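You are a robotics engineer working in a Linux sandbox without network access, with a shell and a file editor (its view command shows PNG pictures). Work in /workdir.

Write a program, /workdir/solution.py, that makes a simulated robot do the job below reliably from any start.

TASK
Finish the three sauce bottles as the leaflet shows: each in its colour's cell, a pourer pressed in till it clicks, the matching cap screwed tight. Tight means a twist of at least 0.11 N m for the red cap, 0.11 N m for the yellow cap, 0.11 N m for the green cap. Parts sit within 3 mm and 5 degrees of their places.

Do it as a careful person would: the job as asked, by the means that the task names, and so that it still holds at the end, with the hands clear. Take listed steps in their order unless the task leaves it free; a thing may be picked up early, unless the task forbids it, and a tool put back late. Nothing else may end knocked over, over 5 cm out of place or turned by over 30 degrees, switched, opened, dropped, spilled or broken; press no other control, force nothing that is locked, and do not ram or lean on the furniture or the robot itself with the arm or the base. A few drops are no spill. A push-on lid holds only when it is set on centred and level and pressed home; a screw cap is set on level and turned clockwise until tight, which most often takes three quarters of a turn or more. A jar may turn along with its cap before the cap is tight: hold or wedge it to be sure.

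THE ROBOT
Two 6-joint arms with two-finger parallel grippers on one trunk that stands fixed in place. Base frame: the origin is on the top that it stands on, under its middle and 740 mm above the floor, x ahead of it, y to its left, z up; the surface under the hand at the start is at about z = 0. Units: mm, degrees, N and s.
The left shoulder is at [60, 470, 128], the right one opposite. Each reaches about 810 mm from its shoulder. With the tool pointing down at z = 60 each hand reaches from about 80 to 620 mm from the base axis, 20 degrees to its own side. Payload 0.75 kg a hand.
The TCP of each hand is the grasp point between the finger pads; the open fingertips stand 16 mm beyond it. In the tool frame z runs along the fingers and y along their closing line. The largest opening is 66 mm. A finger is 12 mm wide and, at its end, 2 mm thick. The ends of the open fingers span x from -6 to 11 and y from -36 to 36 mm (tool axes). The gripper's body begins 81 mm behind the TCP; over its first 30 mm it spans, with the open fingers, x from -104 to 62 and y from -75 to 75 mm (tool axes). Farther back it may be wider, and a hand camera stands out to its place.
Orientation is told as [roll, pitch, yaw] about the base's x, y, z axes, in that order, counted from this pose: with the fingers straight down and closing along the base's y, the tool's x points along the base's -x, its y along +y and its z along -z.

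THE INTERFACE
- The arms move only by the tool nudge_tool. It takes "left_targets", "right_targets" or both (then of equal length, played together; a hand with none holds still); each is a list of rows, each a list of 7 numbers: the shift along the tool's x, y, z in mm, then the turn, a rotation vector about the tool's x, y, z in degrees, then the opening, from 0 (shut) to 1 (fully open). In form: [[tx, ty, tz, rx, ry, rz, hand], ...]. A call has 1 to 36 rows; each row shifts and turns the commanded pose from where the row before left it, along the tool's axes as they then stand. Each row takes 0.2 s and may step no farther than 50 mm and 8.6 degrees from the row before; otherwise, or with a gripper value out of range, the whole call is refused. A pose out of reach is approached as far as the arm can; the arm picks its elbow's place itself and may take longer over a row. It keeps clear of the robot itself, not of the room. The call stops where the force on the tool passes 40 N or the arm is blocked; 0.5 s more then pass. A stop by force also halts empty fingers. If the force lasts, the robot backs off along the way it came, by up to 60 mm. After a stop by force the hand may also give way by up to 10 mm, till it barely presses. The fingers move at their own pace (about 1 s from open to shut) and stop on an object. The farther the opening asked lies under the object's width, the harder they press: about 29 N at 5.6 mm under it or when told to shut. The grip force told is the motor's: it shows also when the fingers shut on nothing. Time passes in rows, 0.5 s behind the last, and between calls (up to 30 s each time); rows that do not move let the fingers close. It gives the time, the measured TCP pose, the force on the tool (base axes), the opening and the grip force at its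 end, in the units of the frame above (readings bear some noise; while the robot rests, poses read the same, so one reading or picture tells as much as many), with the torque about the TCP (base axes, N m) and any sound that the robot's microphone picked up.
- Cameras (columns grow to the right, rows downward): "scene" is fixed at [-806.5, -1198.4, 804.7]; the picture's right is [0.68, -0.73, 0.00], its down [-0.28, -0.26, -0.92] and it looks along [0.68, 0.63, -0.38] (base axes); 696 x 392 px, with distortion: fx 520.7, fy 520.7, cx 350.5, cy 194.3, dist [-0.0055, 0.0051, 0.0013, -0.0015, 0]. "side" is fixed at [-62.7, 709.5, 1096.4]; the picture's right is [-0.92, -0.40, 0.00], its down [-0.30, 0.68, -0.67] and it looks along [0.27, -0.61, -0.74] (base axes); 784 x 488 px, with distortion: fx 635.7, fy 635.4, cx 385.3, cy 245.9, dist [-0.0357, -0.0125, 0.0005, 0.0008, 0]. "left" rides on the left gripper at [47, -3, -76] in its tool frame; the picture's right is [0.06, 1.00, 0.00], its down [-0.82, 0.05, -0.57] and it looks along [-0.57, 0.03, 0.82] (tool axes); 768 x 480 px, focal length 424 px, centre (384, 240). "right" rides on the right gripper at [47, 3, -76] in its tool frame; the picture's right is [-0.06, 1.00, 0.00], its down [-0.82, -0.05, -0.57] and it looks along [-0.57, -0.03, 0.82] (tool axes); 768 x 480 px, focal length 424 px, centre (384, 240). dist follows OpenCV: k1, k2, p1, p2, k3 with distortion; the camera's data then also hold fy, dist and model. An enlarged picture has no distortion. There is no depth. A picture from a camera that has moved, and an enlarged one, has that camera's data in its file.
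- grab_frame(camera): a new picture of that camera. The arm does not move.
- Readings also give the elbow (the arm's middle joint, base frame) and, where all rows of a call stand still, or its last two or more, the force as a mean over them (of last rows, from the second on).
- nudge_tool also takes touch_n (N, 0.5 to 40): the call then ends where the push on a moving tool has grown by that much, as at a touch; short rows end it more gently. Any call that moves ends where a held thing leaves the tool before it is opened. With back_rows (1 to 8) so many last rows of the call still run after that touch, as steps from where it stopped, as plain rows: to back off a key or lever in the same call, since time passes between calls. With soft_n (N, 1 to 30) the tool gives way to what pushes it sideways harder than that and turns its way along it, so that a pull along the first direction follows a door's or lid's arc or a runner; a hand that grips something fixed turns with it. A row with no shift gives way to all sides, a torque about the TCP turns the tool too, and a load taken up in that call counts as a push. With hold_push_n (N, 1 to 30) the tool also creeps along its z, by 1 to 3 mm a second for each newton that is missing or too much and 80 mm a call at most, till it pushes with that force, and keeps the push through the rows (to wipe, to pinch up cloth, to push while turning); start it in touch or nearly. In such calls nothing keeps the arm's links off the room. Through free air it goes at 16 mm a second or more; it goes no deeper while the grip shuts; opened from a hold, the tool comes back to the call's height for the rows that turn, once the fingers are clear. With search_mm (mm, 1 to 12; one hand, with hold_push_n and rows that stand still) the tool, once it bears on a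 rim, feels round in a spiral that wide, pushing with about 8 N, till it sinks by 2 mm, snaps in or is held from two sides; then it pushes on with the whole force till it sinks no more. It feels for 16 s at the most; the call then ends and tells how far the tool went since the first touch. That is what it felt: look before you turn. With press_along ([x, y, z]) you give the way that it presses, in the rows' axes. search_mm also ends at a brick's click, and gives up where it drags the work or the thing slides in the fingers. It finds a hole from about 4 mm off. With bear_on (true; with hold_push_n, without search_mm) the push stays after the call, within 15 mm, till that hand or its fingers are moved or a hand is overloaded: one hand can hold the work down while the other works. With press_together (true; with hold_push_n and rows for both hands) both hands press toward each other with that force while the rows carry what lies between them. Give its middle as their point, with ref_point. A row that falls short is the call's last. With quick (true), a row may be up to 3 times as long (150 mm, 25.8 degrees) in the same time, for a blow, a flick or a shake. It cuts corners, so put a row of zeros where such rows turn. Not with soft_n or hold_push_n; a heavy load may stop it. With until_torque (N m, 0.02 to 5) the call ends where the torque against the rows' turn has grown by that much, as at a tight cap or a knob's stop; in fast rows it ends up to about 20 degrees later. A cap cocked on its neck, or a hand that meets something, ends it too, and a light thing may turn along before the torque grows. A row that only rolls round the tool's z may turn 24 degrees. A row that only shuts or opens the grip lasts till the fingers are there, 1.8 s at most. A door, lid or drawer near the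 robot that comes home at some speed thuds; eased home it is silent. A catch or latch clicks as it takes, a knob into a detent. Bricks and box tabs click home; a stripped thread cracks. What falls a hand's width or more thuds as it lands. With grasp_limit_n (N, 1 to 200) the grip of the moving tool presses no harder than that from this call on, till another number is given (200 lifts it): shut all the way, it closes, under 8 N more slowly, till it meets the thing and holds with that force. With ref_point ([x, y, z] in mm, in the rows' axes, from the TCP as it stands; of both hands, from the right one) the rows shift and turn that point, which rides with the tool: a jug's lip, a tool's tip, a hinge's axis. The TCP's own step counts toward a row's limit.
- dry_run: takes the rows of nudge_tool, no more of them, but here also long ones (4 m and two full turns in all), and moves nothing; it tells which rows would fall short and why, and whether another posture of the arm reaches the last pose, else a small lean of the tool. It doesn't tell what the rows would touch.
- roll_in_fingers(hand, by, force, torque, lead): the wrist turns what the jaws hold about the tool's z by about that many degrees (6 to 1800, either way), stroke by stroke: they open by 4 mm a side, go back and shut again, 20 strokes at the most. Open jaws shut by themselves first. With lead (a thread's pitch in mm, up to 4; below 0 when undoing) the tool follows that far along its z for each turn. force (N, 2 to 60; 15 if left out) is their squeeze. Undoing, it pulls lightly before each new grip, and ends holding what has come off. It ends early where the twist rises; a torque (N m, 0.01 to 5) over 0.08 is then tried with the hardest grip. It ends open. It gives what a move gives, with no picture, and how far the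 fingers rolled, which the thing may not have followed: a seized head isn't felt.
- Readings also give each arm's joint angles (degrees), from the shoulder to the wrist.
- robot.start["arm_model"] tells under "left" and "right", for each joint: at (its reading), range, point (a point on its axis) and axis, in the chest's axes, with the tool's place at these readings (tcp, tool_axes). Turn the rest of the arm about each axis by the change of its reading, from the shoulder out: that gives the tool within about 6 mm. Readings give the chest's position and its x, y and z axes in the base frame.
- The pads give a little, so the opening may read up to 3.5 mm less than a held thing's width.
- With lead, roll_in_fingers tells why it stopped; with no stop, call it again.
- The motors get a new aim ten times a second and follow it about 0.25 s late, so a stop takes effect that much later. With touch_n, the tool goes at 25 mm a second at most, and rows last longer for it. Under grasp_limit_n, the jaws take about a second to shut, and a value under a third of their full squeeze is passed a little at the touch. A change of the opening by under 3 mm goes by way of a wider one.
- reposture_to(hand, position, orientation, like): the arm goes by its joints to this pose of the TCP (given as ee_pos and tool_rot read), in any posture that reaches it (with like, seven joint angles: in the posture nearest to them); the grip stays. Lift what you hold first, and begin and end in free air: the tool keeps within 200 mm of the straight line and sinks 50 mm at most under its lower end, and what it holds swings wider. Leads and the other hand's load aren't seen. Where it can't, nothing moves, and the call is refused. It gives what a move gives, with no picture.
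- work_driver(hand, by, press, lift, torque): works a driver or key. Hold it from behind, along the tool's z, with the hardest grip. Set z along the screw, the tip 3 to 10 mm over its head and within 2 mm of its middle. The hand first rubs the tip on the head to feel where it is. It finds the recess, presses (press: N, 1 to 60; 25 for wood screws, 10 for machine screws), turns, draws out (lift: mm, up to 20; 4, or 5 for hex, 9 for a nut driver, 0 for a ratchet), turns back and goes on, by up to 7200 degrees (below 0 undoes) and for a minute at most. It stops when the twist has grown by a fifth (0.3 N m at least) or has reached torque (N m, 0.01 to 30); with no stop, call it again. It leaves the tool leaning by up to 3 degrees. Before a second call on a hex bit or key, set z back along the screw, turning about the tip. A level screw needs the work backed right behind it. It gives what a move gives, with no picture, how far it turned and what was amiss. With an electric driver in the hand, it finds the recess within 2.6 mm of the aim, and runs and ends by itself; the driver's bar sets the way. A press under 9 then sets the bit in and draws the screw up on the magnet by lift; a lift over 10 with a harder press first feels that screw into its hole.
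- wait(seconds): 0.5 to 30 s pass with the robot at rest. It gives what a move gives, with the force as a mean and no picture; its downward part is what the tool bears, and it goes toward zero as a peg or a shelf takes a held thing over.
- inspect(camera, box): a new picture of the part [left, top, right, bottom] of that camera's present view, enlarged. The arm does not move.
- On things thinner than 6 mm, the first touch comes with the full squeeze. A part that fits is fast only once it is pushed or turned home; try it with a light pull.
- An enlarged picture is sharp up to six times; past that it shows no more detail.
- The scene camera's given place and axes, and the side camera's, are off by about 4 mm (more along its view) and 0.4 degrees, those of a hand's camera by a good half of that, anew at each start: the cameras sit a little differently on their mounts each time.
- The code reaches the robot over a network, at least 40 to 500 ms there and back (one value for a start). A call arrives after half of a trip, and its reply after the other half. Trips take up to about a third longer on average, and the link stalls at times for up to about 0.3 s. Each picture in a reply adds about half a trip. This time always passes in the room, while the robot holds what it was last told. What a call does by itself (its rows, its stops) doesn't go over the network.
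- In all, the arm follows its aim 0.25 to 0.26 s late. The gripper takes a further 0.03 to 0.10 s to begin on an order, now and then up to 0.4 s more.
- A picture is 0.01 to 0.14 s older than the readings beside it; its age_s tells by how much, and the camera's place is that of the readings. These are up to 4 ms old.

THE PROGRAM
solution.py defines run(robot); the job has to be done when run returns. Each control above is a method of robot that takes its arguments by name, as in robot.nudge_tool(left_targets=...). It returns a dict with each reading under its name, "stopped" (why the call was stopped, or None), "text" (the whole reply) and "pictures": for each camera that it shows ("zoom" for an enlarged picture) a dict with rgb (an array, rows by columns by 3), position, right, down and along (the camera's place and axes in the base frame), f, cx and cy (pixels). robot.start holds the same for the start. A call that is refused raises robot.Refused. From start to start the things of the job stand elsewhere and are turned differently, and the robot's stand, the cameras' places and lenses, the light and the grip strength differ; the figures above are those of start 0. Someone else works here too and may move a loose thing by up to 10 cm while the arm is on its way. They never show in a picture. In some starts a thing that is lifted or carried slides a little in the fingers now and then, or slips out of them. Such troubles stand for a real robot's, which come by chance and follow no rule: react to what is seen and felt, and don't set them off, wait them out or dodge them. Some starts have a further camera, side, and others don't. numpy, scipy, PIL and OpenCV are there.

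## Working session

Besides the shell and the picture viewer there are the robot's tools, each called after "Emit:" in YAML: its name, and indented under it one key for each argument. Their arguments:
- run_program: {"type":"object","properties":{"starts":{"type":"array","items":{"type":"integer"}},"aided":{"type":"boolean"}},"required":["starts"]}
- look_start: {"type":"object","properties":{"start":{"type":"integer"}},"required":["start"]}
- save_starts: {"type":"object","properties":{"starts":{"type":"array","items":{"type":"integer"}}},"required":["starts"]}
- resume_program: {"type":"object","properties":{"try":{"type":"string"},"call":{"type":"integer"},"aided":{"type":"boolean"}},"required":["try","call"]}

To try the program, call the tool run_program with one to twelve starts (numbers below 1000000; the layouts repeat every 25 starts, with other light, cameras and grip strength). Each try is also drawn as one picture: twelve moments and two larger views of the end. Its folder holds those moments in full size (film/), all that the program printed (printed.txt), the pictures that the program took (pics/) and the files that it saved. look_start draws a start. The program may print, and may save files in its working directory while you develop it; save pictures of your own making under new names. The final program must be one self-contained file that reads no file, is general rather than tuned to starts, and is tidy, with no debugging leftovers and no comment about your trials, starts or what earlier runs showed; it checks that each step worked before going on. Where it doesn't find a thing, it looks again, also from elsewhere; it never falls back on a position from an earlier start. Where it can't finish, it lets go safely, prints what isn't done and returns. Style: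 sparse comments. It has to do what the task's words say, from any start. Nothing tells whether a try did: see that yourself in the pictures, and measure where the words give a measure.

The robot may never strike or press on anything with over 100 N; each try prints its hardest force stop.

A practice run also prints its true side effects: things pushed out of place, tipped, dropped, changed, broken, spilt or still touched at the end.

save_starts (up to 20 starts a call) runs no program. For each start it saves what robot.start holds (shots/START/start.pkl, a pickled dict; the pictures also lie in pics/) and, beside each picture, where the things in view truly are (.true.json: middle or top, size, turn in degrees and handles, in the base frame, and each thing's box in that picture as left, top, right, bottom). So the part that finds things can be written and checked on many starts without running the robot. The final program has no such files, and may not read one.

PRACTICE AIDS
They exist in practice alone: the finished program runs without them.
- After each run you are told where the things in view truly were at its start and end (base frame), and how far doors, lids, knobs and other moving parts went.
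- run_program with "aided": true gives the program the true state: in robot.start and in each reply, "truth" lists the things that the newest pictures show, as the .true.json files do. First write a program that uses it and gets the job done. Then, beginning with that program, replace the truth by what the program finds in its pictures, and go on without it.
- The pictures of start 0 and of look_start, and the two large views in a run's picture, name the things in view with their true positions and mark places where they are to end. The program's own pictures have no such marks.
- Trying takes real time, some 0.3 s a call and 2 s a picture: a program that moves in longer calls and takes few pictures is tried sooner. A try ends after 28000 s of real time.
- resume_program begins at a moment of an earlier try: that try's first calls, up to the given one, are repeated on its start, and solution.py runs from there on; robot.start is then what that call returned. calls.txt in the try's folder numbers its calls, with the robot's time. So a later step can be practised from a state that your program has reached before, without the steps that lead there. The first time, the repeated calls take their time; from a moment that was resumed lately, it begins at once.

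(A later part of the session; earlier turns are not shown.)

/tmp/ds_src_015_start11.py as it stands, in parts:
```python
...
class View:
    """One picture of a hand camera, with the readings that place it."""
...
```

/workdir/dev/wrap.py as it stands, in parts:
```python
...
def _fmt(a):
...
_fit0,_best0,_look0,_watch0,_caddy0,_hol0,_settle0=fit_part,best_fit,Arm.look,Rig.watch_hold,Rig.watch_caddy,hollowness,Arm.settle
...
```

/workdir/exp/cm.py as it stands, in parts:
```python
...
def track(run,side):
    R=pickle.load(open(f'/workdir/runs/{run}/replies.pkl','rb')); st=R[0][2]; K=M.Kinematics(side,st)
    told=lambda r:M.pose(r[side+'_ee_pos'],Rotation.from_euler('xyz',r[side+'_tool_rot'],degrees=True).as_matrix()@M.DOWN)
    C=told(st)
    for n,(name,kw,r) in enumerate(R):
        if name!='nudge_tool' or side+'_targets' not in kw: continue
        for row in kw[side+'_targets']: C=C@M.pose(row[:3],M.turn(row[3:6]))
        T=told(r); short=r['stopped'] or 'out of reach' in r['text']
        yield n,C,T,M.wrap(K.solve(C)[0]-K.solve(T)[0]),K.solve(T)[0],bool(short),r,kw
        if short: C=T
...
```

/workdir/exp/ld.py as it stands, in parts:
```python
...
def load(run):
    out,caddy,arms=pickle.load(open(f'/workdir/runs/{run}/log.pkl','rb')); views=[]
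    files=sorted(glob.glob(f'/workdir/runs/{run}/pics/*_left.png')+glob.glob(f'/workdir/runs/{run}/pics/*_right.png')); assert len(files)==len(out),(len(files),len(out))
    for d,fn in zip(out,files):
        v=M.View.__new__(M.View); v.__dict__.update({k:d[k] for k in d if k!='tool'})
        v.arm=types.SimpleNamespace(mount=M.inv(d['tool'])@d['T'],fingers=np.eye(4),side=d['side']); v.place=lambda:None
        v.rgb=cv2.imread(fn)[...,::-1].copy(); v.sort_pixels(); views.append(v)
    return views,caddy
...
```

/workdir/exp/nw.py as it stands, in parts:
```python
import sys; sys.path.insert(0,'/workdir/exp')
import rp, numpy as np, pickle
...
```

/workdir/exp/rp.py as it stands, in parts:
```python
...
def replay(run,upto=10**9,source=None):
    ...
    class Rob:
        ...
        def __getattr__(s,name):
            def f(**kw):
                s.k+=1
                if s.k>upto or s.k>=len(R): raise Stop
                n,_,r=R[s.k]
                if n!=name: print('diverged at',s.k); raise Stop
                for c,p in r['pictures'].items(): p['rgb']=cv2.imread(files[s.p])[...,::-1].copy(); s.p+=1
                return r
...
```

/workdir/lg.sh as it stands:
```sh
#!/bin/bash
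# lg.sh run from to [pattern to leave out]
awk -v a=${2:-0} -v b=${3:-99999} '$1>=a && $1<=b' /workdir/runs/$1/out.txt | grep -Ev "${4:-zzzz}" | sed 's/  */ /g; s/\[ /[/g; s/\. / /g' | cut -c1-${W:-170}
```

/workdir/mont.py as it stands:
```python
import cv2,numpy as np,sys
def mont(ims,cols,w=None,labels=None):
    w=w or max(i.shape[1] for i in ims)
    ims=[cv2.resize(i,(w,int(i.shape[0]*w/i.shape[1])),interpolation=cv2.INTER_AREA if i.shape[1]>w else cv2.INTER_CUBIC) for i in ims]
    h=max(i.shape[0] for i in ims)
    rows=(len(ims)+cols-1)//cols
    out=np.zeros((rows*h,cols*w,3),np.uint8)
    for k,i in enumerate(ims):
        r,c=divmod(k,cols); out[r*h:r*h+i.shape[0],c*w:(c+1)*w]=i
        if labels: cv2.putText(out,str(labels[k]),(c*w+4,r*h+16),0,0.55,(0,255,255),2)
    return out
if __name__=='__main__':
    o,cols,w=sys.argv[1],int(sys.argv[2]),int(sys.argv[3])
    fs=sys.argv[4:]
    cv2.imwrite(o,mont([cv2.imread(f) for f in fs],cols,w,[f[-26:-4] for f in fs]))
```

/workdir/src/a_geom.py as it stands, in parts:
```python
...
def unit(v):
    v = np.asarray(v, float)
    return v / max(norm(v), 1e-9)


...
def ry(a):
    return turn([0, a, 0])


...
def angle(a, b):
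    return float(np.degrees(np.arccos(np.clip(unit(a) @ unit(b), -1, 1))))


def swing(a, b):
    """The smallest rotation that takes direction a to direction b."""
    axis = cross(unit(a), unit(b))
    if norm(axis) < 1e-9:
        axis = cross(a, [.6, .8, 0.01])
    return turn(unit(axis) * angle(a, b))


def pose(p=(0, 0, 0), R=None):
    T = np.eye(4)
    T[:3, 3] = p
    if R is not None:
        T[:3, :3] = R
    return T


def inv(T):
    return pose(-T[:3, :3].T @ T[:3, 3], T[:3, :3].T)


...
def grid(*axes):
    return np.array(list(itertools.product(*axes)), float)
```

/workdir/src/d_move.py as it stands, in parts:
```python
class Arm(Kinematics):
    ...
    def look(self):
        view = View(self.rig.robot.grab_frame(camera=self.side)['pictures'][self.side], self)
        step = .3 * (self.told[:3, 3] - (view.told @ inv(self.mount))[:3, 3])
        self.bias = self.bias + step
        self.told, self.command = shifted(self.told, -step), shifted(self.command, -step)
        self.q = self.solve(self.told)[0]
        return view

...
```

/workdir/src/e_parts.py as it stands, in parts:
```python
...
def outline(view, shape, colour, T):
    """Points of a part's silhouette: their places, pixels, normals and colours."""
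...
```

```bash
cd /workdir && cat src/h_plan.py
```

```text
# ---------------------------------------------------------------- planning

PAD = np.array([(np.interp(z, [-20, 0, 16], edge), 0, z) for z in TIP - np.arange(45.)
                for edge in ([-15, -7, -1.5], [17, 12, 9])])
DIAGONAL, STEP_COST, LYING_COST = 57., 100., 140.
Hold = collections.namedtuple('Hold', 'T slant width opening cost')


def holds(shape):
    """The ways in which a part can sit in the fingers."""
    for slant in np.arange(-112.5, 113, 7.5):
        R = ry(slant) @ DOWN
        for rank, (depth, low) in enumerate(shape.grips):
            pinch = np.array([0 if shape is CAP and not slant else 3.5, 0, TIP - depth])
            pad, low = (PAD - pinch) @ R, low + min(abs(slant) / 15, 2) * (shape is POURER)
            T = pose(pinch - R[:, 2] * (low - pad[abs(pad[:, 0]) < shape.radius - 1, 2].min()), R)
            yield Hold(T, abs(slant), shape.width, shape.opening, 6 * rank)
            if shape is BOTTLE:
                yield Hold(T @ pose(R=rz(45)), abs(slant), DIAGONAL, FULL_OPEN, 40)


def snug_holds(shape):
    """Holds by the fingers' ends that serve to get a part out of a tight place."""
    if shape is BOTTLE:
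        ways = [(rz(roll), 42 + abs(roll) / 2, -2, at, abs(roll) + abs(at - 50) / 2)
                for roll in (0, -18, 18) for at in (12, 30, 50, 66, 76)]
    else:
        ways = [(rx(skewed), np.ptp(shape.points @ rx(skewed)[1]), 2.5, shape.middle[2], 30 * (skewed % 90 > 0))
                for skewed in (0, -20, 20, -45, 45, -70, 70, 90)]
    for slant, (R, width, depth, at, cost) in itertools.product(range(-180, 180, 15), ways):
        R = ry(slant) @ DOWN @ R
        yield Hold(pose([3.5, 0, TIP - depth] - R[:, 2] * at, R), 90, width, width + 7, cost)


def drawn_back(tool, shape, hold):
    """The tool's pose, so far back that its fingers are clear of the part."""
    return tool @ pose(-UP * min(TIP - apply(hold, shape.points)[:, 2].min() + 12, 75))


def aligned(tool, hold, T, shape):
    """The tool's pose, turned as little as may be, that brings the part it holds to T."""
    R = (tool @ hold)[:3, :3]
    R = swing(R[:, 2], T[:3, 2]) @ R
    if shape is BOTTLE:
        R = turn(-T[:3, 2] * wrap(heading(T[:3, :3].T @ R[:, 0]), 90)) @ R
    return pose(T[:3, 3], R) @ inv(hold)


def cheapest(costs, judge, limit=np.inf, patience=40):
    """The least sum of a first cost and what judge(index, room left) adds to it, and its index."""
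    best, order = None, np.flatnonzero(costs < limit)
    for k in order[np.argsort(costs.flat[order])]:
        k = np.unravel_index(k, costs.shape)
        if costs[k] > limit - 1 or not patience:
            break
        total = costs[k] + judge(k, limit - costs[k])
        patience -= total < np.inf
        if total < limit:
            limit, best = total, k
    return (np.inf, None) if best is None else (limit, best)


def first_costs(arm, tools, opening, spare=SPARE):
    """What the postures for many tool poses cost; those out of reach or in the table are barred."""
    tilt = np.degrees(np.arccos(np.clip(-tools[..., 2, 2], -1, 1)))
    ends = (tools[..., 2, 3] + tools[..., 2, :3] @ [3.7, 0, TIP] - 5.3 * abs(tools[..., 2, 0])
            - (opening / 2 + 2) * abs(tools[..., 2, 1]))
    palm = (tools[..., 2, 3:] + tools[..., 2, :3] @ PALM[:, :3].T - PALM[:, 3]).min(-1)
    q, left = arm.rough_joints(tools)
    leeway = arm.leeway(np.where(np.arange(6) == 2, np.maximum(q, 30), q))
    cost = (tilt ** 2 / 100 + np.maximum(48 - q[..., 2], 0) + .04 * abs(q[..., 3]) + .02 * abs(q[..., 5])
            + np.maximum(15 - leeway, 0))
    return np.where((tilt < 62) & (ends > .5) & (palm > 2.5) & (left > spare) & (leeway > -3), cost, np.inf)


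def spins(step):
    return np.array([pose(R=rz(a)) for a in range(0, 360, step)])


class Plan:
    """Chooses how to take a part and where to bring it: to its place, or to a spot from which it can get there."""

    def __init__(self, arms, part):
        self.room, self.arms, self.part, self.place = part.room, arms, part, part.room.caddy @ part.home
        self.shape, self.holds = part.shape, list(holds(part.shape))
        self.spins = spins(90 if self.shape is BOTTLE else 15)
        self.direct = np.array([[self.to_place(arm, hold)[0] for hold in self.holds] for arm in arms])
        self.prospects = {}

    def strain(self, arm, poses, opening, skip=()):
        """What speaks against passing through poses."""
        qs = [arm.reach(T) for T in poses]
        if any(q is None for q in qs):
            return np.inf
        free = self.room.clearance(arm, qs, opening, (self.part, *skip)).min()
        return max(16 - free, 0) ** 2 / 6 if free > 2.5 else np.inf

    def to_place(self, arm, hold):
        """The cost of fitting the part from this hold, and the tool's pose when it is home."""
        if hold.slant > self.shape.slant or hold.width != self.shape.width:
            return np.inf, None
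        tools = self.place @ self.spins @ inv(hold.T)
        if self.shape is CAP:
            q, spare = arm.rough_joints(tools)
            costs = first_costs(arm, tools, hold.opening, -10) + 8 * np.maximum(22 - spare, 0) + .06 * (q[:, 5] + 180)
        else:
            costs = first_costs(arm, pose(UP * self.shape.entry) @ tools, hold.opening) + hold.slant / 2
        ups = [0, self.shape.entry + 15]
        cost, k = cheapest(costs, lambda k, _: self.strain(
            arm, [shifted(tools[k], UP * up) for up in ups] + [drawn_back(tools[k], self.shape, hold.T)],
            hold.opening, self.part.beneath))
        return cost, None if k is None else tools[k]

    def first_grasps(self, T, holds):
        """The tool's poses for all holds round a part at T, and their first costs for each arm."""
        if self.shape is not BOTTLE:
            T = pose(T[:3, 3], rz(heading(T[:3, 2])) @ ry(angle(T[:3, 2], UP)))
        tools = T @ self.spins[:, None] @ np.array([inv(hold.T) for hold in holds])
        openings, own = np.array([(hold.opening, hold.cost) for hold in holds]).T
        costs = np.array([first_costs(arm, tools, openings) for arm in self.arms])
        for arm, tool in self.part.misses:
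            costs[self.arms.index(arm)] += 50 * (abs(tools - tool) < [.3, .3, .3, 20]).all((-2, -1))
        return tools, costs + own + 60 * tools[..., 2, 1] ** 2

    def grasps(self, T, holds, onward, judge=lambda *_: 0, limit=np.inf):
        """The best grasp of the part at T, given what each arm and hold will cost further on."""
        tools, costs = self.first_grasps(T, holds)

        def judge_grasp(k, room):
            arm, hold, tool = self.arms[k[0]], holds[k[2]], tools[k[1:]]
            poses = [tool, drawn_back(tool, self.shape, hold.T), shifted(tool, UP * 25)]
            cost = self.strain(arm, poses, hold.opening, () if self.part.seat is None else self.part.beneath)
            return cost + judge(k[0], k[2], room - cost) if cost < room else np.inf

        cost, k = cheapest(costs + onward[:, None], judge_grasp, limit)
        return (cost, None, None, None) if k is None else (cost, self.arms[k[0]], holds[k[2]], tools[k[1:]])

    def prospect(self, T):
        """Roughly what it would cost to fit the part from T."""
        slants = np.array([hold.slant for hold in self.holds])
        steps = 1 + np.isinf(self.direct).all(1)[:, None] + (slants > 53) + (slants > 83)
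        onward = np.minimum(self.direct, STEP_COST * steps + np.minimum(slants, 53) ** 2 / 100)
        return self.grasps(T, self.holds, onward)[0]

    def spots(self):
        """Bare places on the table, what each costs for its want of room, and the prospect of standing there."""
        points = grid(np.arange(110, 471, 10), np.arange(-480, 481, 10), [0])
        free = np.minimum(self.free(points), 85) * map_at(self.room.seen, points)
        chosen = []
        for k in np.argsort(.02 * abs(points[:, 1]) - free):
            near = np.linalg.norm(points[chosen] - points[k], axis=1) < 25 + .2 * abs(points[k, 1])
            if free[k] > self.shape.radius + 16 and not near.any():
                chosen.append(k)
        prospects = [self.prospect(pose(points[k])) for k in chosen]
        return points[chosen], (85 - free[chosen]) ** 2 / 150, np.array(prospects)

    def free(self, points):
        return np.minimum(self.room.distance(points * [1, 1, 0], [self.part]), map_at(self.room.cloth, points))

    def set_downs(self, arm, hold):
        """The part's poses for all spots and ways to set it down from a hold, and their first costs."""
        spots, costs, prospects = self.spots
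        R = DOWN @ hold.T[:3, :3]
        axis = unit(cross(UP, R[:, 2])) if abs(R[2, 2]) < .99 else np.array([0, 1, 0])
        tilts = np.array(sorted({sign * rest for rest in self.shape.rests for sign in (-1, 1)}))
        ways = [turn(axis * tilt) @ swing(R[:, 2], UP) @ R for tilt in tilts]
        ways = [pose(-R @ self.shape.middle * [1, 1, 0] - UP * (self.shape.points @ R[2]).min(), R) for R in ways]
        poses = np.reshape([pose(spot) for spot in spots], (-1, 1, 1, 4, 4)) @ spins(30)[:, None] @ ways
        costs = costs + .01 * np.linalg.norm(spots - self.part.centre, axis=1)
        costs = costs[:, None] + np.where(abs(tilts) > 45, LYING_COST, tilts ** 2 / 12 + prospects[:, None])
        return poses, costs[:, None] + first_costs(arm, poses @ inv(hold.T), hold.opening)

    def to_table(self, arm, hold, limit=np.inf):
        """The cost of setting the part down from this hold and going on from there, and the tool's pose for it."""
        poses, costs = self.set_downs(arm, hold)

        def judge(k, room):
            T, tool, balls = poses[k], poses[k] @ inv(hold.T), self.shape.balls
            lying, key = T[2, 2] < .7, (k[0], round(heading(T[:3, 2]) / 30) % 12, hold.width)
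            if lying and key not in self.prospects:
                tight = (self.free(apply(T, balls[:, :3])) - balls[:, 3]).min() < 12
                self.prospects[key] = np.inf if tight else max(self.prospect(T) - LYING_COST, 0)
            cost = self.prospects[key] if lying else 0
            if cost < room:
                way = [tool, drawn_back(tool, self.shape, hold.T), shifted(tool, UP * 30)]
                cost += self.strain(arm, way, hold.opening)
            return cost

        cost, k = cheapest(costs, judge, limit, 25)
        return cost, None if k is None else poses[k] @ inv(hold.T)

    def detour(self, holds, shunned, limit):
        """The best grasp for setting the part down elsewhere."""
        usable = np.isfinite(self.first_grasps(self.part.T, holds)[1]).any(1)
        least = np.array([[self.set_downs(arm, hold)[1].min(initial=np.inf) if usable[i, j] else np.inf
                           for j, hold in enumerate(holds)] for i, arm in enumerate(self.arms)])
        known = {}

        def judge(i, j, room):
            if (i, j) not in known:
                known[i, j] = self.to_table(self.arms[i], holds[j], least[i, j] + room + 20)[0] - least[i, j]
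            return known[i, j]

        return self.grasps(self.part.T, holds, STEP_COST + least + shunned, judge, limit)

    def choose(self, favourite=None):
        """The best arm, hold and tool pose to take the part with; None for each if there is no way."""
        shunned = np.array([[25 * (favourite not in (None, arm))] for arm in self.arms])
        best = self.grasps(self.part.T, self.holds, self.direct + shunned)
        if best[0] > STEP_COST:
            best = min(best, self.detour(self.holds, shunned, best[0]), key=lambda grasp: grasp[0])
        if best[0] == np.inf:
            best = self.detour(list(snug_holds(self.shape)), shunned, np.inf)
        return best[1:]


def standing(T):
    """The upright pose on the table that a leaning part drops into."""
    return pose(T[:3, 3] * [1, 1, 0], swing(T[:3, 2], UP) @ T[:3, :3])
```

```bash
cd /workdir && for r in 020_start64 020_start69 020_start75 020_start71; do grep 'advance TROUBLE' runs/$r/out.txt; done; n=$(grep 'advance TROUBLE it is not in its' runs/020_start64/out.txt | awk '{print $1}'); W=150 ./lg.sh 020_start64 $((n-14)) $((n+10))
```

```text
 132   285 !  advance TROUBLE it is not in its place
 444   908 !  advance TROUBLE the fingers did not get round it
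 246   495 !  advance TROUBLE no way to take it
 309   746 !  advance TROUBLE no way to take it
 379   941 !  advance TROUBLE it is not before the fingers
 388   969 !  advance TROUBLE it is not where it was
 117   286 !  advance TROUBLE no clear way
 131   317 !  advance TROUBLE the fingers did not get round it
 118 261 truth red sauce bottle [309.0, 99.0, 113.0] -90.0 2
 118 261  l 7 [309.9 98.3 126.9] g 41.4 F [1.9 -2.9 3.5] tz -0.09 q6 -46.7
 119 263  l 7 [310.5 98.3 126.3] g 41.4 F [-0.4 0.2 1.7] tz -0.04 q6 -46.8
 120 265  l 7 [309.5 99.1 127.2] g 41.4 F [0.5 -0.1 2.4] tz -0.11 q6 -46.6
 120 265 settle 3 [-0.9 0.2 -0.3 -0 -0.2 0 ]
 121 265 hold T[27.4 -0.2 70.5] z[-37 1 -93.] share 0.46 [0.1 0.3 -0.2 -0.2 0.1 -0.1]
 121 265 < line_up T[312.8 94.6 87.7] z[1 -37 -93.] cpu 5
 122 268 truth red sauce bottle [311.0, 98.0, 101.0] -90.0 4
 122 268  l 10 [311.1 96.8 114.1] g 41.4 F [3.1 -4.1 10.7] tz -0.1 q6 -47.4
 122 268 < lower 28.70 
 122 268 < enter T[312.8 94.6 87.7] z[1 -37 -93.] cpu 5
 122 268 > fasten left T[312.8 94.6 87.7] z[1 -37 -93.]
 123 271 truth red sauce bottle [310.0, 88.0, 96.0] -89.0 15
 123 271  l 12 [309.2 86.5 106.8] g 41.9 F [2.1 -10.8 24.8] tz -0.23 q6 -49.7
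 123 271 < lower 21.87 
 123 271 > let_go left
 124 272  l 2 [309 86 106.4] g 41.9 F [7.7 -9.8 -1 ] tz -0.08 q6 -49.6
 125 274 truth red sauce bottle [310.0, 69.0, 71.0] -90.0 64
 125 274  l 2 [309.3 86.2 106.4] g 59.5 F [-1 1.4 -1.3] tz 0.1 q6 -49.5
 126 277  l 11 [304.9 114.9 172.3] g 59.5 F [-0.8 -1 -7.5] tz 0.11 q6 -48.6
 126 277 > find_seat left rbottle[313 93 68.] t0
 127 280  l 11 [300.1 132.8 218.1] g 65.6 F [0.7 1 -7.7] tz -0.11 q6 -79.7
 128 280 caddy left added [0.2 0.2 0.1 0 0.1 -0 ]
 129 283  l 11 [303.6 56.1 213.4] g 65.6 F [-5.8 19.8 -7.6] tz -0.13 q6 -135.5
 130 283 caddy left added [-0.1 -0.1 0.1 0 0 0 ]
 131 285  l 6 [350.4 97.7 221 ] g 65.6 F [-1.8 2.1 -7.3] tz -0.03 q6 -123.7
 132 285 caddy left added [0 0.1 -0.1 0.1 -0 0 ]
 132 285 top bottle share 0.21 [0.5 0.6 4 ]
 132 285 < find_seat False 
 132 285 ! advance TROUBLE it is not in its place
 132 285 > free_hands rbottle
 133 287  l 2 [350.3 97.2 219.7] g 65.6 F [13.8 -16.7 8.6] tz -0.02 q6 -123.6
 134 288  l 2 [350.2 97.2 219.7] g 65.6 F [12.5 -15.8 5.7] tz -0.04 q6 -123.6
 135 290  l 7 [347.8 99.3 265.1] g 65.6 F [-12.9 17 -12.3] tz 0.04 q6 -123.7
 135 290 > advance rbottle
 135 290 > find_again rbottle
 135 290 > find_seat left rbottle
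 136 291  l 3 [349.4 98.1 218.7] g 65.6 F [12.4 -18.1 7 ] tz 0.0 q6 -123.0
 137 291 caddy left added [0.1 0.2 -0.2 0.1 0 0 ]
 138 296  l 18 [278.6 81.7 218 ] g 65.6 F [-7.3 21 -9.3] tz -0.17 q6 4.4
 139 296 caddy left added [0.2 -0.2 0 0.1 0 0 ]
 140 298  l 7 [314.1 136.2 220.6] g 65.6 F [8.4 -14.2 6.6] tz 0.03 q6 -31.9
 141 298 caddy left added [-0.1 -0 0.1 -0 0.1 -0 ]
 141 298 top bottle share 0.29 [0.4 -4 1.5]
 141 298 < find_seat False 
 142 300  l 3 [312 188.5 237.5] g 65.6 F [9.3 -11.9 4.1] tz 0.01 q6 -37.1
```

```bash
cd /workdir && W=150 ./lg.sh 020_start64 98 118; ls runs/020_start64/z01[012]*; python3 mont.py v/a.png 2 640 runs/020_start64/z0121_held.jpg runs/020_start64/z011[0-7]_held.jpg
```

```text
 98 221 caddy left added [-0.1 0.4 0.1 -0 -0 0 ]
 98 221 top bottle share 0.88 [-0.5 -0.1 -0.5]
 98 221 < find_seat True 
 98 221 < next_part rbottle[349 155 54.] t47 
 98 221 > finish rbottle[349 155 54.] t47
 98 221 > advance rbottle[349 155 54.] t47
 98 221 < choose [left hold(slant 22 w 42 [29.5 0 64.6]) T[352.6 142.9 62.6] z[-23 38 -90.]] 
 98 221 > examine left rbottle[349 155 54.] t47
 99 224  l 5 [311.6 128.7 207.8] g 65.6 F [9.7 -13.7 3 ] tz -0.03 q6 96.7
 100 224 caddy left local [-0 0.3 -0.4 -0 0 -0.1]
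 101 228  l 14 [378.2 205.3 199.9] g 65.6 F [-13.4 8.4 -5.7] tz 0.13 q6 -8.3
 102 228 caddy left local [0 0.3 0 -0.1 -0 -0 ]
 103 232  l 17 [387.9 135.7 203.9] g 65.6 F [-17.8 15 -8.9] tz 0.12 q6 113.6
 104 232 best bottle ('0.71', array([0 , 0.4, -0.8, 0.1, -0.2, 0.3]), 'T[334.8 194.5 15.9] z[25 -70 67.]')
 104 232 < examine [v100 v102 v104] 
 104 232 < choose [left hold(slant 22 w 42 [29.5 0 64.6]) T[352.8 143.3 61.7] z[-23 38 -90.]] 
 104 232 > take left rbottle[349 156 54.] t47 hold(slant 22 w 42 [29.5 0 64.6]) T[352.8 143.3 61.7] z[-23 38 -90.] [v100 v102 v104]
 105 237  l 21 [369.8 113.7 138.7] g 59.8 F [-18.2 22.7 -6.7] tz -0.04 q6 -30.8
 106 237 caddy left local [0.4 0.1 -0.3 -0 -0.1 0 ]
 106 237 fit bottle 4 share 0.69 last 0.54 [0.3 0 0.1 0.1 -0.1 0.1]
 107 240  l 7 [368.1 120.5 128.1] g 59.8 F [2.9 -4.7 5.6] tz 0.02 q6 -31.3
 107 240 settle 1 [-0.4 -0.1 0.2 -0.2 -0.3 -0.3]
 108 243  l 15 [354 147.4 65.4] g 59.8 F [13.7 -16.4 -1.8] tz 0.04 q6 -30.6
 109 245  l 3 [354 148 65.4] g 41.4 F [1.2 -2.9 0.4] tz 0.02 q6 -30.5
 109 245 > lift left
 110 248 truth red sauce bottle [346.0, 159.0, 100.0] -90.0 49
 110 248  l 11 [353.3 147.9 111.1] g 41.4 F [-1.7 1.9 -10.6] tz -0.04 q6 -31.0
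 111 248 hold T[26.7 -0.3 70.3] z[-36 1 -93.] share 0.47 [-2.6 -0.3 4.8 0.6 -1.3 -0.2]
 111 248 < lift v111 
 111 248 > enter left T[312.9 93.9 87.5] z[1 -36 -93.]
 111 248 > line_up left T[312.9 93.9 87.5] z[1 -36 -93.]
 112 248 hold T[26.8 -0.4 70.3] z[-36 1 -93.] share 0.46 [0.1 -0.1 -0 0.1 0.1 0.1]
 113 253 truth red sauce bottle [405.0, 78.0, 174.0] -90.0 3
 113 253  l 10 [406.3 77.1 186.8] g 41.4 F [15.9 -16.1 2.8] tz -0.08 q6 -48.3
 114 253 hold T[27.2 -0.3 70.5] z[-37 1 -93.] share 0.42 [0.4 0.1 0.2 0 0.3 0.1]
 114 253 caddy left local [-0.1 0.2 -0 0 0 -0 ]
 114 253 < sight_place T[313.4 93.5 12.3] z[0 -0 100.] 
 115 256 truth red sauce bottle [405.0, 136.0, 139.0] -90.0 2
 115 256  l 3 [405.5 134.6 152.1] g 41.4 F [13.2 -11.8 -0.1] tz -0.09 q6 -57.8
 116 256 hold T[27.3 -0.4 70.7] z[-37 1 -93.] share 0.44 [0.1 -0.2 0.2 0 0.1 -0.2]
 116 256 caddy left local [-0 0.4 -0.2 -0 -0.1 -0 ]
 116 256 < sight_place T[313.4 93.7 12.1] z[-0 0 100.] 
 117 259 truth red sauce bottle [310.0, 100.0, 130.0] -90.0 2
 117 259  l 4 [311.4 98.6 143.8] g 41.4 F [11 -11.5 -0.1] tz -0.08 q6 -45.2
 118 261 truth red sauce bottle [309.0, 99.0, 113.0] -90.0 2
 118 261  l 7 [309.9 98.3 126.9] g 41.4 F [1.9 -2.9 3.5] tz -0.09 q6 -46.7
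runs/020_start64/z0104_best.jpg
runs/020_start64/z0106_bottle.jpg
runs/020_start64/z0111_held.jpg
runs/020_start64/z0112_held.jpg
runs/020_start64/z0114_held.jpg
runs/020_start64/z0116_held.jpg
runs/020_start64/z0121_held.jpg
```

View /workdir/v/a.png

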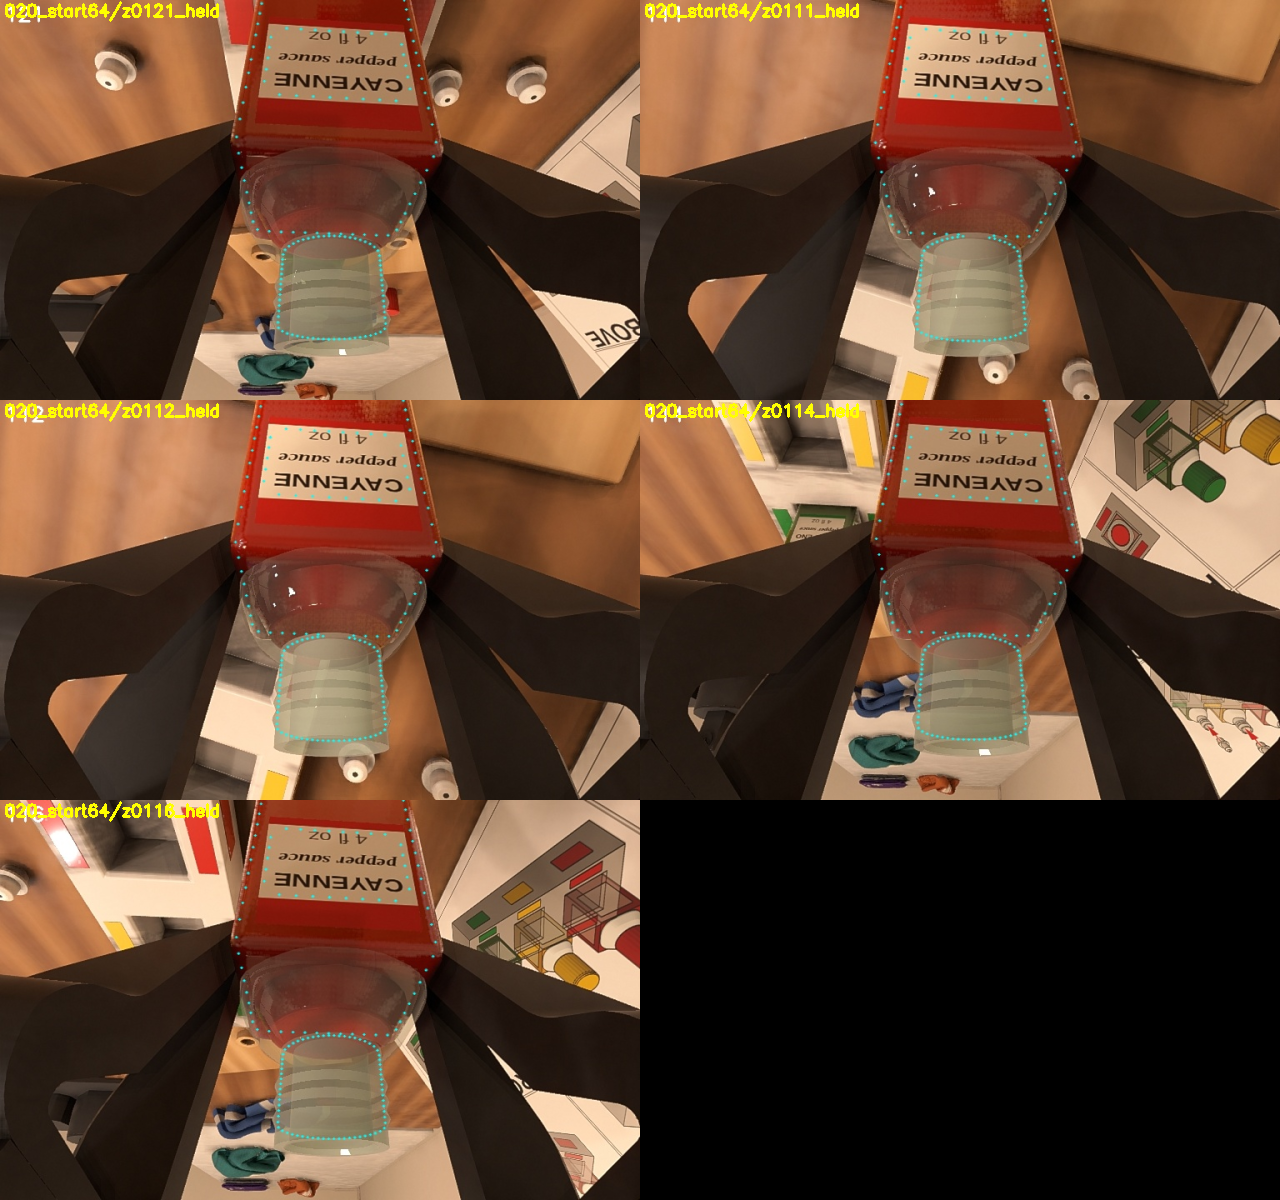

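```bash
cd /workdir && cat src/e_parts.py
```

```text
# ---------------------------------------------------------------- the parts

def lathe(*profile):
    return np.concatenate([ring(r, z) for r, z in profile])


def rounded_box(half, corner, *levels):
    rim = ring(1, 0, 16) @ rz(11.25).T
    return np.concatenate([rim * corner + np.sign(rim) * (half - corner) + UP * z for z in levels])


class Shape:
    """A kind of part, z up from its foot.

    pieces: convex, with their colours (None: the part's own); solids, balls: its bulk at rest and in the hand;
    width, opening: of the fingers on it and before; grips: how far they pass its axis, and how low they reach;
    slant: how far from its axis the hand may come when fitting it; rests: tilts at which it can be let go;
    level: the height of its foot when fitted; entry: how far above that it is still free;
    sure: the share of its edges that must show for it to count as seen.
    """

    def __init__(self, name, height, radius, pieces, solids, balls, width, opening, grips, slant, rests, level,
                 entry, sure):
        self.name, self.height, self.radius, self.pieces, self.solids = name, height, radius, pieces, solids
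        self.width, self.opening, self.grips, self.slant = width, opening, grips, slant
        self.rests, self.level, self.entry, self.sure = rests, level, entry, sure
        self.middle, self.points = UP * height / 2, np.concatenate([points for points, _ in pieces])
        self.balls = np.array([(0, 0, z, r) for z, r in balls], float)

    def solids_at(self, T):
        return [(T @ pose(UP * z), half) for z, half in self.solids]


BOTTLE = Shape('bottle', 112., 21., [(rounded_box(20.8, 3, 1, 80), None), (lathe((10.7, 97), (10.7, 112)), PALE)],
               solids=[(44, (21, 21, 44)), (100, (11.5, 12))], balls=[(20, 29), (45, 29), (70, 29), (103, 14)],
               width=42, opening=60, grips=[(14, 53)], slant=25, rests=(0, 90), level=12.3, entry=42, sure=.36)
POURER = Shape('pourer', 24., 10.2, [(lathe((6, 0), (7.3, 1.5), (7.3, 9)), PALE), (lathe((10.2, 9), (10.2, 11)), PALE),
                                     (lathe((6.5, 11), (6.5, 21.5), (4, 24)), PALE)],
               solids=[(12, (7, 12)), (10, (10.2, 1))], balls=[(11, 12)],
               width=13, opening=27, grips=[(6, 12.2), (3.5, 12.2)],
               slant=25, rests=(0, 6, 12, 69), level=115.3, entry=16, sure=.45)
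CAP = Shape('cap', 35., 15.5, [(lathe((15.3, 0), (15.3, 33), (14, 35)), None)],
            solids=[(17.5, (15.5, 17.5))], balls=[(13, 18), (22, 18)],
            width=31, opening=47, grips=[(12, 7), (8, 13)],
            slant=5, rests=(0, 7, 14, 90), level=108.8, entry=33, sure=.45)
ORDER = [BOTTLE, POURER, CAP]


class Part:
    """A loose part has its pose in the base frame, one in the caddy its seat in the caddy's.

    It is fast once it has clicked or come tight.
    """

    def __init__(self, room, shape, cell):
        self.room, self.shape, self.cell, self.colour = room, shape, cell, PALE if shape is POURER else cell
        self.loose, self.seat, self.lost_at, self.misses = None, None, None, []
        self.done, self.fast, self.rounds, self.fastenings = False, False, 0, 0

    def lose(self, near):
        self.loose, self.seat, self.lost_at, self.done = None, None, near, False

    @property
    def T(self):
        return self.loose if self.seat is None else self.room.caddy @ self.seat

    @property
    def centre(self):
        return apply(self.T, self.shape.middle)

    @property
    def beneath(self):
        """The finished parts under it, from the bottle up."""
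        return [part for shape in ORDER[:ORDER.index(self.shape)] for part in self.room.parts
                if part.shape is shape and part.cell == self.cell and part.done]

    @property
    def home(self):
        """Where it belongs, in the caddy's frame."""
        x, y = CELL_X[self.cell], 0
        for part in self.beneath:
            x, y, _ = apply(part.seat, UP * part.shape.height)
        return pose([x, y, self.shape.level])

    @property
    def upright(self):
        return angle(self.T[:3, 2], UP) < 4.5

    @property
    def fitted(self):
        return (self.seat is not None and self.upright and norm(gap(self.home, self.seat)[:3]) < 2.8
                and (self.fast or self.shape is BOTTLE))

    def __str__(self):
        return f'{self.shape.name} of the {COLOURS[self.cell]} cell'


LABEL_AT, LABEL_OUT = rectangle_edges((0, 56.7, 21.2), (16.2, 12.4), (8, 5))
FACES = [rz(90 * k) @ np.array([[0, 0, 1.], [1, 0, 0], [0, 1, 0]]) for k in range(4)]


def label_edges(view, T):
    """Like outline, for the white fields on those faces of a bottle that are turned to the camera."""
    for face in FACES:
        F = T @ pose(R=face)
        P = apply(F, LABEL_AT)
        if unit(view.T[:3, 3] - P.mean(0)) @ F[:3, 2] > .2:
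            out = LABEL_OUT @ F[:3, :3].T
            yield P, *view.normals(P, out @ skew(F[:3, 2]), out), np.full(len(P), PALE)


def outline(view, shape, colour, T):
    """Points of a part's silhouette: their places, pixels, normals and colours."""
    hulls, found = [], []
    for points, own in shape.pieces:
        P = apply(T, points)
        if ((P - view.T[:3, 3]) @ view.T[:3, 2]).min() < 15:
            return None
        xy = view.project(P)
        k = cv2.convexHull(xy.astype(np.float32), returnPoints=False)[:, 0]
        k = np.append(k, k[0])
        sides = xy[k[1:]] - xy[k[:-1]]
        lengths = np.hypot(*sides.T) + 1e-9
        normals = sides[:, ::-1] * [1, -1] / lengths[:, None]
        marks = np.append(0, np.cumsum(lengths))
        n = int(min(max(marks[-1] / 5, 14), 70))
        at = (np.arange(n) + .5) * marks[-1] / n
        i = np.searchsorted(marks, at) - 1
        P = P[k[i]] + ((at - marks[i]) / lengths[i])[:, None] * (P[k[i + 1]] - P[k[i]])
        hulls.append((normals, (normals * xy[k[:-1]]).sum(1)))
        found.append((P, view.project(P), normals[i], np.full(n, colour if own is None else own)))
    for j, (P, xy, normals, colours) in enumerate(found):
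        free = np.ones(len(P), bool)
        for i, (n, c) in enumerate(hulls):
            if i != j:
                free &= ((xy + 2 * normals) @ n.T - c).max(1) > 0
        found[j] = P[free], xy[free], normals[free], colours[free]
    if shape is BOTTLE:
        found += label_edges(view, T)
    return [np.concatenate(column) for column in zip(*found)]


def fit_part(views, part, T, spread, reaches, plain=0., play=.7, swell=.3):
    """Refines a part's pose on its edges.

    spread tells how far the pose may be off (mm and degrees, along the last three columns' axes if it is a matrix);
    all views but the last may be off by play, and all edges by swell (pixels).
    The share tells how many of the edges were found in their places.
    """
    middle, n = pose(part.shape.middle), len(views)
    start = T = T @ middle
    weak = np.diag(np.r_[np.zeros(6), 1 / swell ** 2, np.full(2 * n - 2, 1 / play ** 2), 400, 400])
    weak[:6, :6] = np.diag(1 / np.square(spread)) if np.ndim(spread) == 1 else np.linalg.inv(spread @ spread.T)
    extra = np.zeros(2 * n + 1)
    for reach in reaches:
        rows, shown = [], np.zeros(n)
        for k, view in enumerate(views):
            edge = outline(view, part.shape, part.colour, T @ inv(middle))
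            if edge is None:
                continue
            P, xy, normals, colours = edge
            scale = view.f / norm(T[:3, 3] - view.T[:3, 3])
            pixels = int(min(max(reach * scale, 2), 30))
            A = np.zeros((len(P), 2 * n + 10))
            A[:, :6], A[:, 6], A[:, 7 + 2 * k:9 + 2 * k] = view.slopes(P, normals, T[:3, 3]), 1, normals * scale
            xy = xy + normals * (A[:, 6:-3] @ extra)[:, None]
            ok, A[:, -3] = view.borders(xy, normals, colours, pixels, plain)
            A[:, -2:] = max(.25 * pixels, .6), k
            clear = (sample(view.labels, xy + normals * [[[4]], [[-4]]], True) != HIDDEN).all(0)
            clear &= ~view.behind(part.room.caddy, P)
            shown[k] = clear.sum()
            rows.append(A[ok & clear])
        if sum(map(len, rows)) < 10:
            return None
        A = np.concatenate(rows)
        A, (y, width, owner), x = A[:, :-3], A[:, -3:].T, np.zeros(2 * n + 7)
        drift = np.r_[gap(start, T), extra]
        for _ in range(5):
            w = 1 / (1 + ((y - A @ x) / width) ** 2) / (1 + width)
            H = A.T @ (A * w[:, None]) + weak
            x = np.linalg.solve(H, A.T @ (w * y) - weak @ drift)
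        T, extra = moved(T, x), extra + x[6:]
    counts = np.bincount(owner.astype(int), np.exp(-((y - A @ x) / 1.2) ** 2), n)
    return dict(T=T @ inv(middle), share=counts.sum() / (shown.sum() + 10), last=counts[-1] / (shown[-1] + 5))


# On a bottle's rim and round the hole in a pourer: radii of bright circles, of dark ones, and the least contrast.
CIRCLES = {BOTTLE: ((8.8, 9.5, 10.2), (7.7, 11.4), .08), POURER: ((2.1, 2.9), (.5, 1), .3)}


def find_top(views, shape, T, heights=(0,)):
    """Shifts an upright part's pose till the circles on its top show best; the share tells how far round they do."""
    *circles, least = CIRCLES[shape]
    images, best = [np.log(view.rgb.min(2) + np.float32(25)) for view in views], np.zeros(3)
    for spots in (grid(*[np.arange(-4, 4.1, .5)] * 2, heights), grid(*[np.arange(-.6, .61, .15)] * 2, [0])):
        spots = spots + best
        bright, dark = [np.mean([[sample(image, view.project(apply(T, spots[:, None] + ring(r, shape.height, 24))))
                                  for view, image in zip(views, images)] for r in radii], 0) for radii in circles]
        k = np.tanh((bright - dark) / .8).mean((0, 2)).argmax()
        best = spots[k]
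    return dict(T=T @ pose(best), share=float(np.median((bright[:, k] - dark[:, k] > least).mean(1))))
```

```bash
cd /workdir && cat > exp/hf.py <<'E'
import sys; sys.path.insert(0,'/workdir/exp')
import rp, numpy as np, pickle, cv2
run,n=sys.argv[1],int(sys.argv[2])
M,job,views=rp.replay(run,n-1)
arm=[a for a in job.arms if a.held][0]; part=arm.held
import glob
R=pickle.load(open(f'/workdir/runs/{run}/replies.pkl','rb'))
k=sum(r[0]=='grab_frame' for r in R[:n]); files=sorted(f for f in glob.glob(f'/workdir/runs/{run}/pics/*.png') if '/000_' not in f)
p=R[n][2]['pictures'][arm.side]; p['rgb']=cv2.imread(files[k])[...,::-1].copy()
view=M.View(p,arm); view.n=n
tool,hold=view.tool,arm.hold; print(hold)
down=M.unit(-tool[2,:3]*[1,0,1]); axes=np.kron(np.eye(2),tool[:3,:3]@M.swing(M.UP,down)); ims=[]
for slide,pitch in M.grid((0,3,6,10,-4),(0,-4,4,-8,8)):
    slid=int(bool(slide or pitch))
    fit=M._fit0([view],part,tool@M.pose(down*slide,M.ry(pitch))@hold,axes*(.25,.4,.5+slid/2,.4,.5+slid/2,.6),(3,2,1.5,1,1)[1-slid:],.5,swell=1.5)
    H=M.inv(tool)@fit['T']; print(slide,pitch,'%.2f'%fit['share'],M._fmt(H),'%.1f'%M.angle(H[:3,2],-M.UP))
    im=view.rgb[...,::-1].copy()
    for q in M.outline(view,part.shape,part.colour,fit['T'])[1]: cv2.circle(im,(int(q[0]*16),int(q[1]*16)),16,(255,255,0),-1,16,4)
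    cv2.putText(im,'%d %d %.2f'%(slide,pitch,fit['share']),(210,460),0,.8,(255,255,255),2); ims.append(im[:,200:600])
cv2.imwrite('/workdir/v/a.png',np.vstack([np.hstack(ims[i:i+5]) for i in (0,5)]))
E
OMP_NUM_THREADS=1 python3 exp/hf.py 020_start64 111
```

```text
[[-0.9  0.  -0.4 29.3]
 [ 0.   1.   0.   0. ]
 [ 0.4  0.  -0.9 65.6]
 [ 0.   0.   0.   1. ]]
0.0 0.0 0.41 T[29.1 -0.2 65.5] z[-38.   1. -92.] 22.3
0.0 -4.0 0.35 T[27.1 -0.3 66.4] z[-36.   1. -93.] 20.9
0.0 4.0 0.43 T[30.2 -0.2 64.8] z[-39.   1. -92.] 23.1
0.0 -8.0 0.32 T[24.1 -0.  67.8] z[-32.   1. -95.] 18.8
0.0 8.0 0.33 T[33.4 -0.1 62.6] z[-43.   0. -90.] 25.7
3.0 0.0 0.45 T[26.6 -0.3 70.2] z[-36.   1. -93.] 21.1
3.0 -4.0 0.34 T[25.9 -0.2 67.2] z[-34.   1. -94.] 20.0
3.0 4.0 0.41 T[29.9 -0.2 65. ] z[-39.   1. -92.] 22.9
3.0 -8.0 0.30 T[22.2  0.1 68.8] z[-30.   0. -95.] 17.4
3.0 8.0 0.27 T[33.5 -0.2 65.2] z[-45.  -0. -90.] 26.5
6.0 0.0 0.47 T[26.7 -0.3 70.3] z[-36.   1. -93.] 21.2
6.0 -4.0 0.35 T[25.2 -0.2 70.5] z[-34.   1. -94.] 20.0
6.0 4.0 0.43 T[27.7 -0.5 70.7] z[-38.   1. -93.] 22.2
6.0 -8.0 0.24 T[19.9 -1.2 72.2] z[-28.   2. -96.] 16.5
6.0 8.0 0.28 T[31.5 -0.3 68.2] z[-43.   0. -90.] 25.2
10.0 0.0 0.43 T[26.9 -0.4 70.6] z[-37.   1. -93.] 21.5
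10.0 -4.0 0.34 T[25.1 -0.2 70.8] z[-34.   1. -94.] 20.1
10.0 4.0 0.43 T[28.  -0.5 70.9] z[-38.   1. -92.] 22.6
10.0 -8.0 0.21 T[16.4 -1.7 77.2] z[-26.   2. -97.] 14.9
10.0 8.0 0.33 T[30.3 -0.4 72.1] z[-44.   1. -90.] 26.1
-4.0 0.0 0.41 T[29.5 -0.3 65.1] z[-38.   1. -92.] 22.6
-4.0 -4.0 0.35 T[27.8 -0.1 66. ] z[-36.   1. -93.] 21.4
-4.0 4.0 0.40 T[30.7 -0.4 64.4] z[-40.   1. -92.] 23.5
-4.0 -8.0 0.33 T[24.8 -0.1 67.4] z[-33.   1. -94.] 19.2
-4.0 8.0 0.24 T[36.1  0.1 60.3] z[-47.  -0. -89.] 27.7
```

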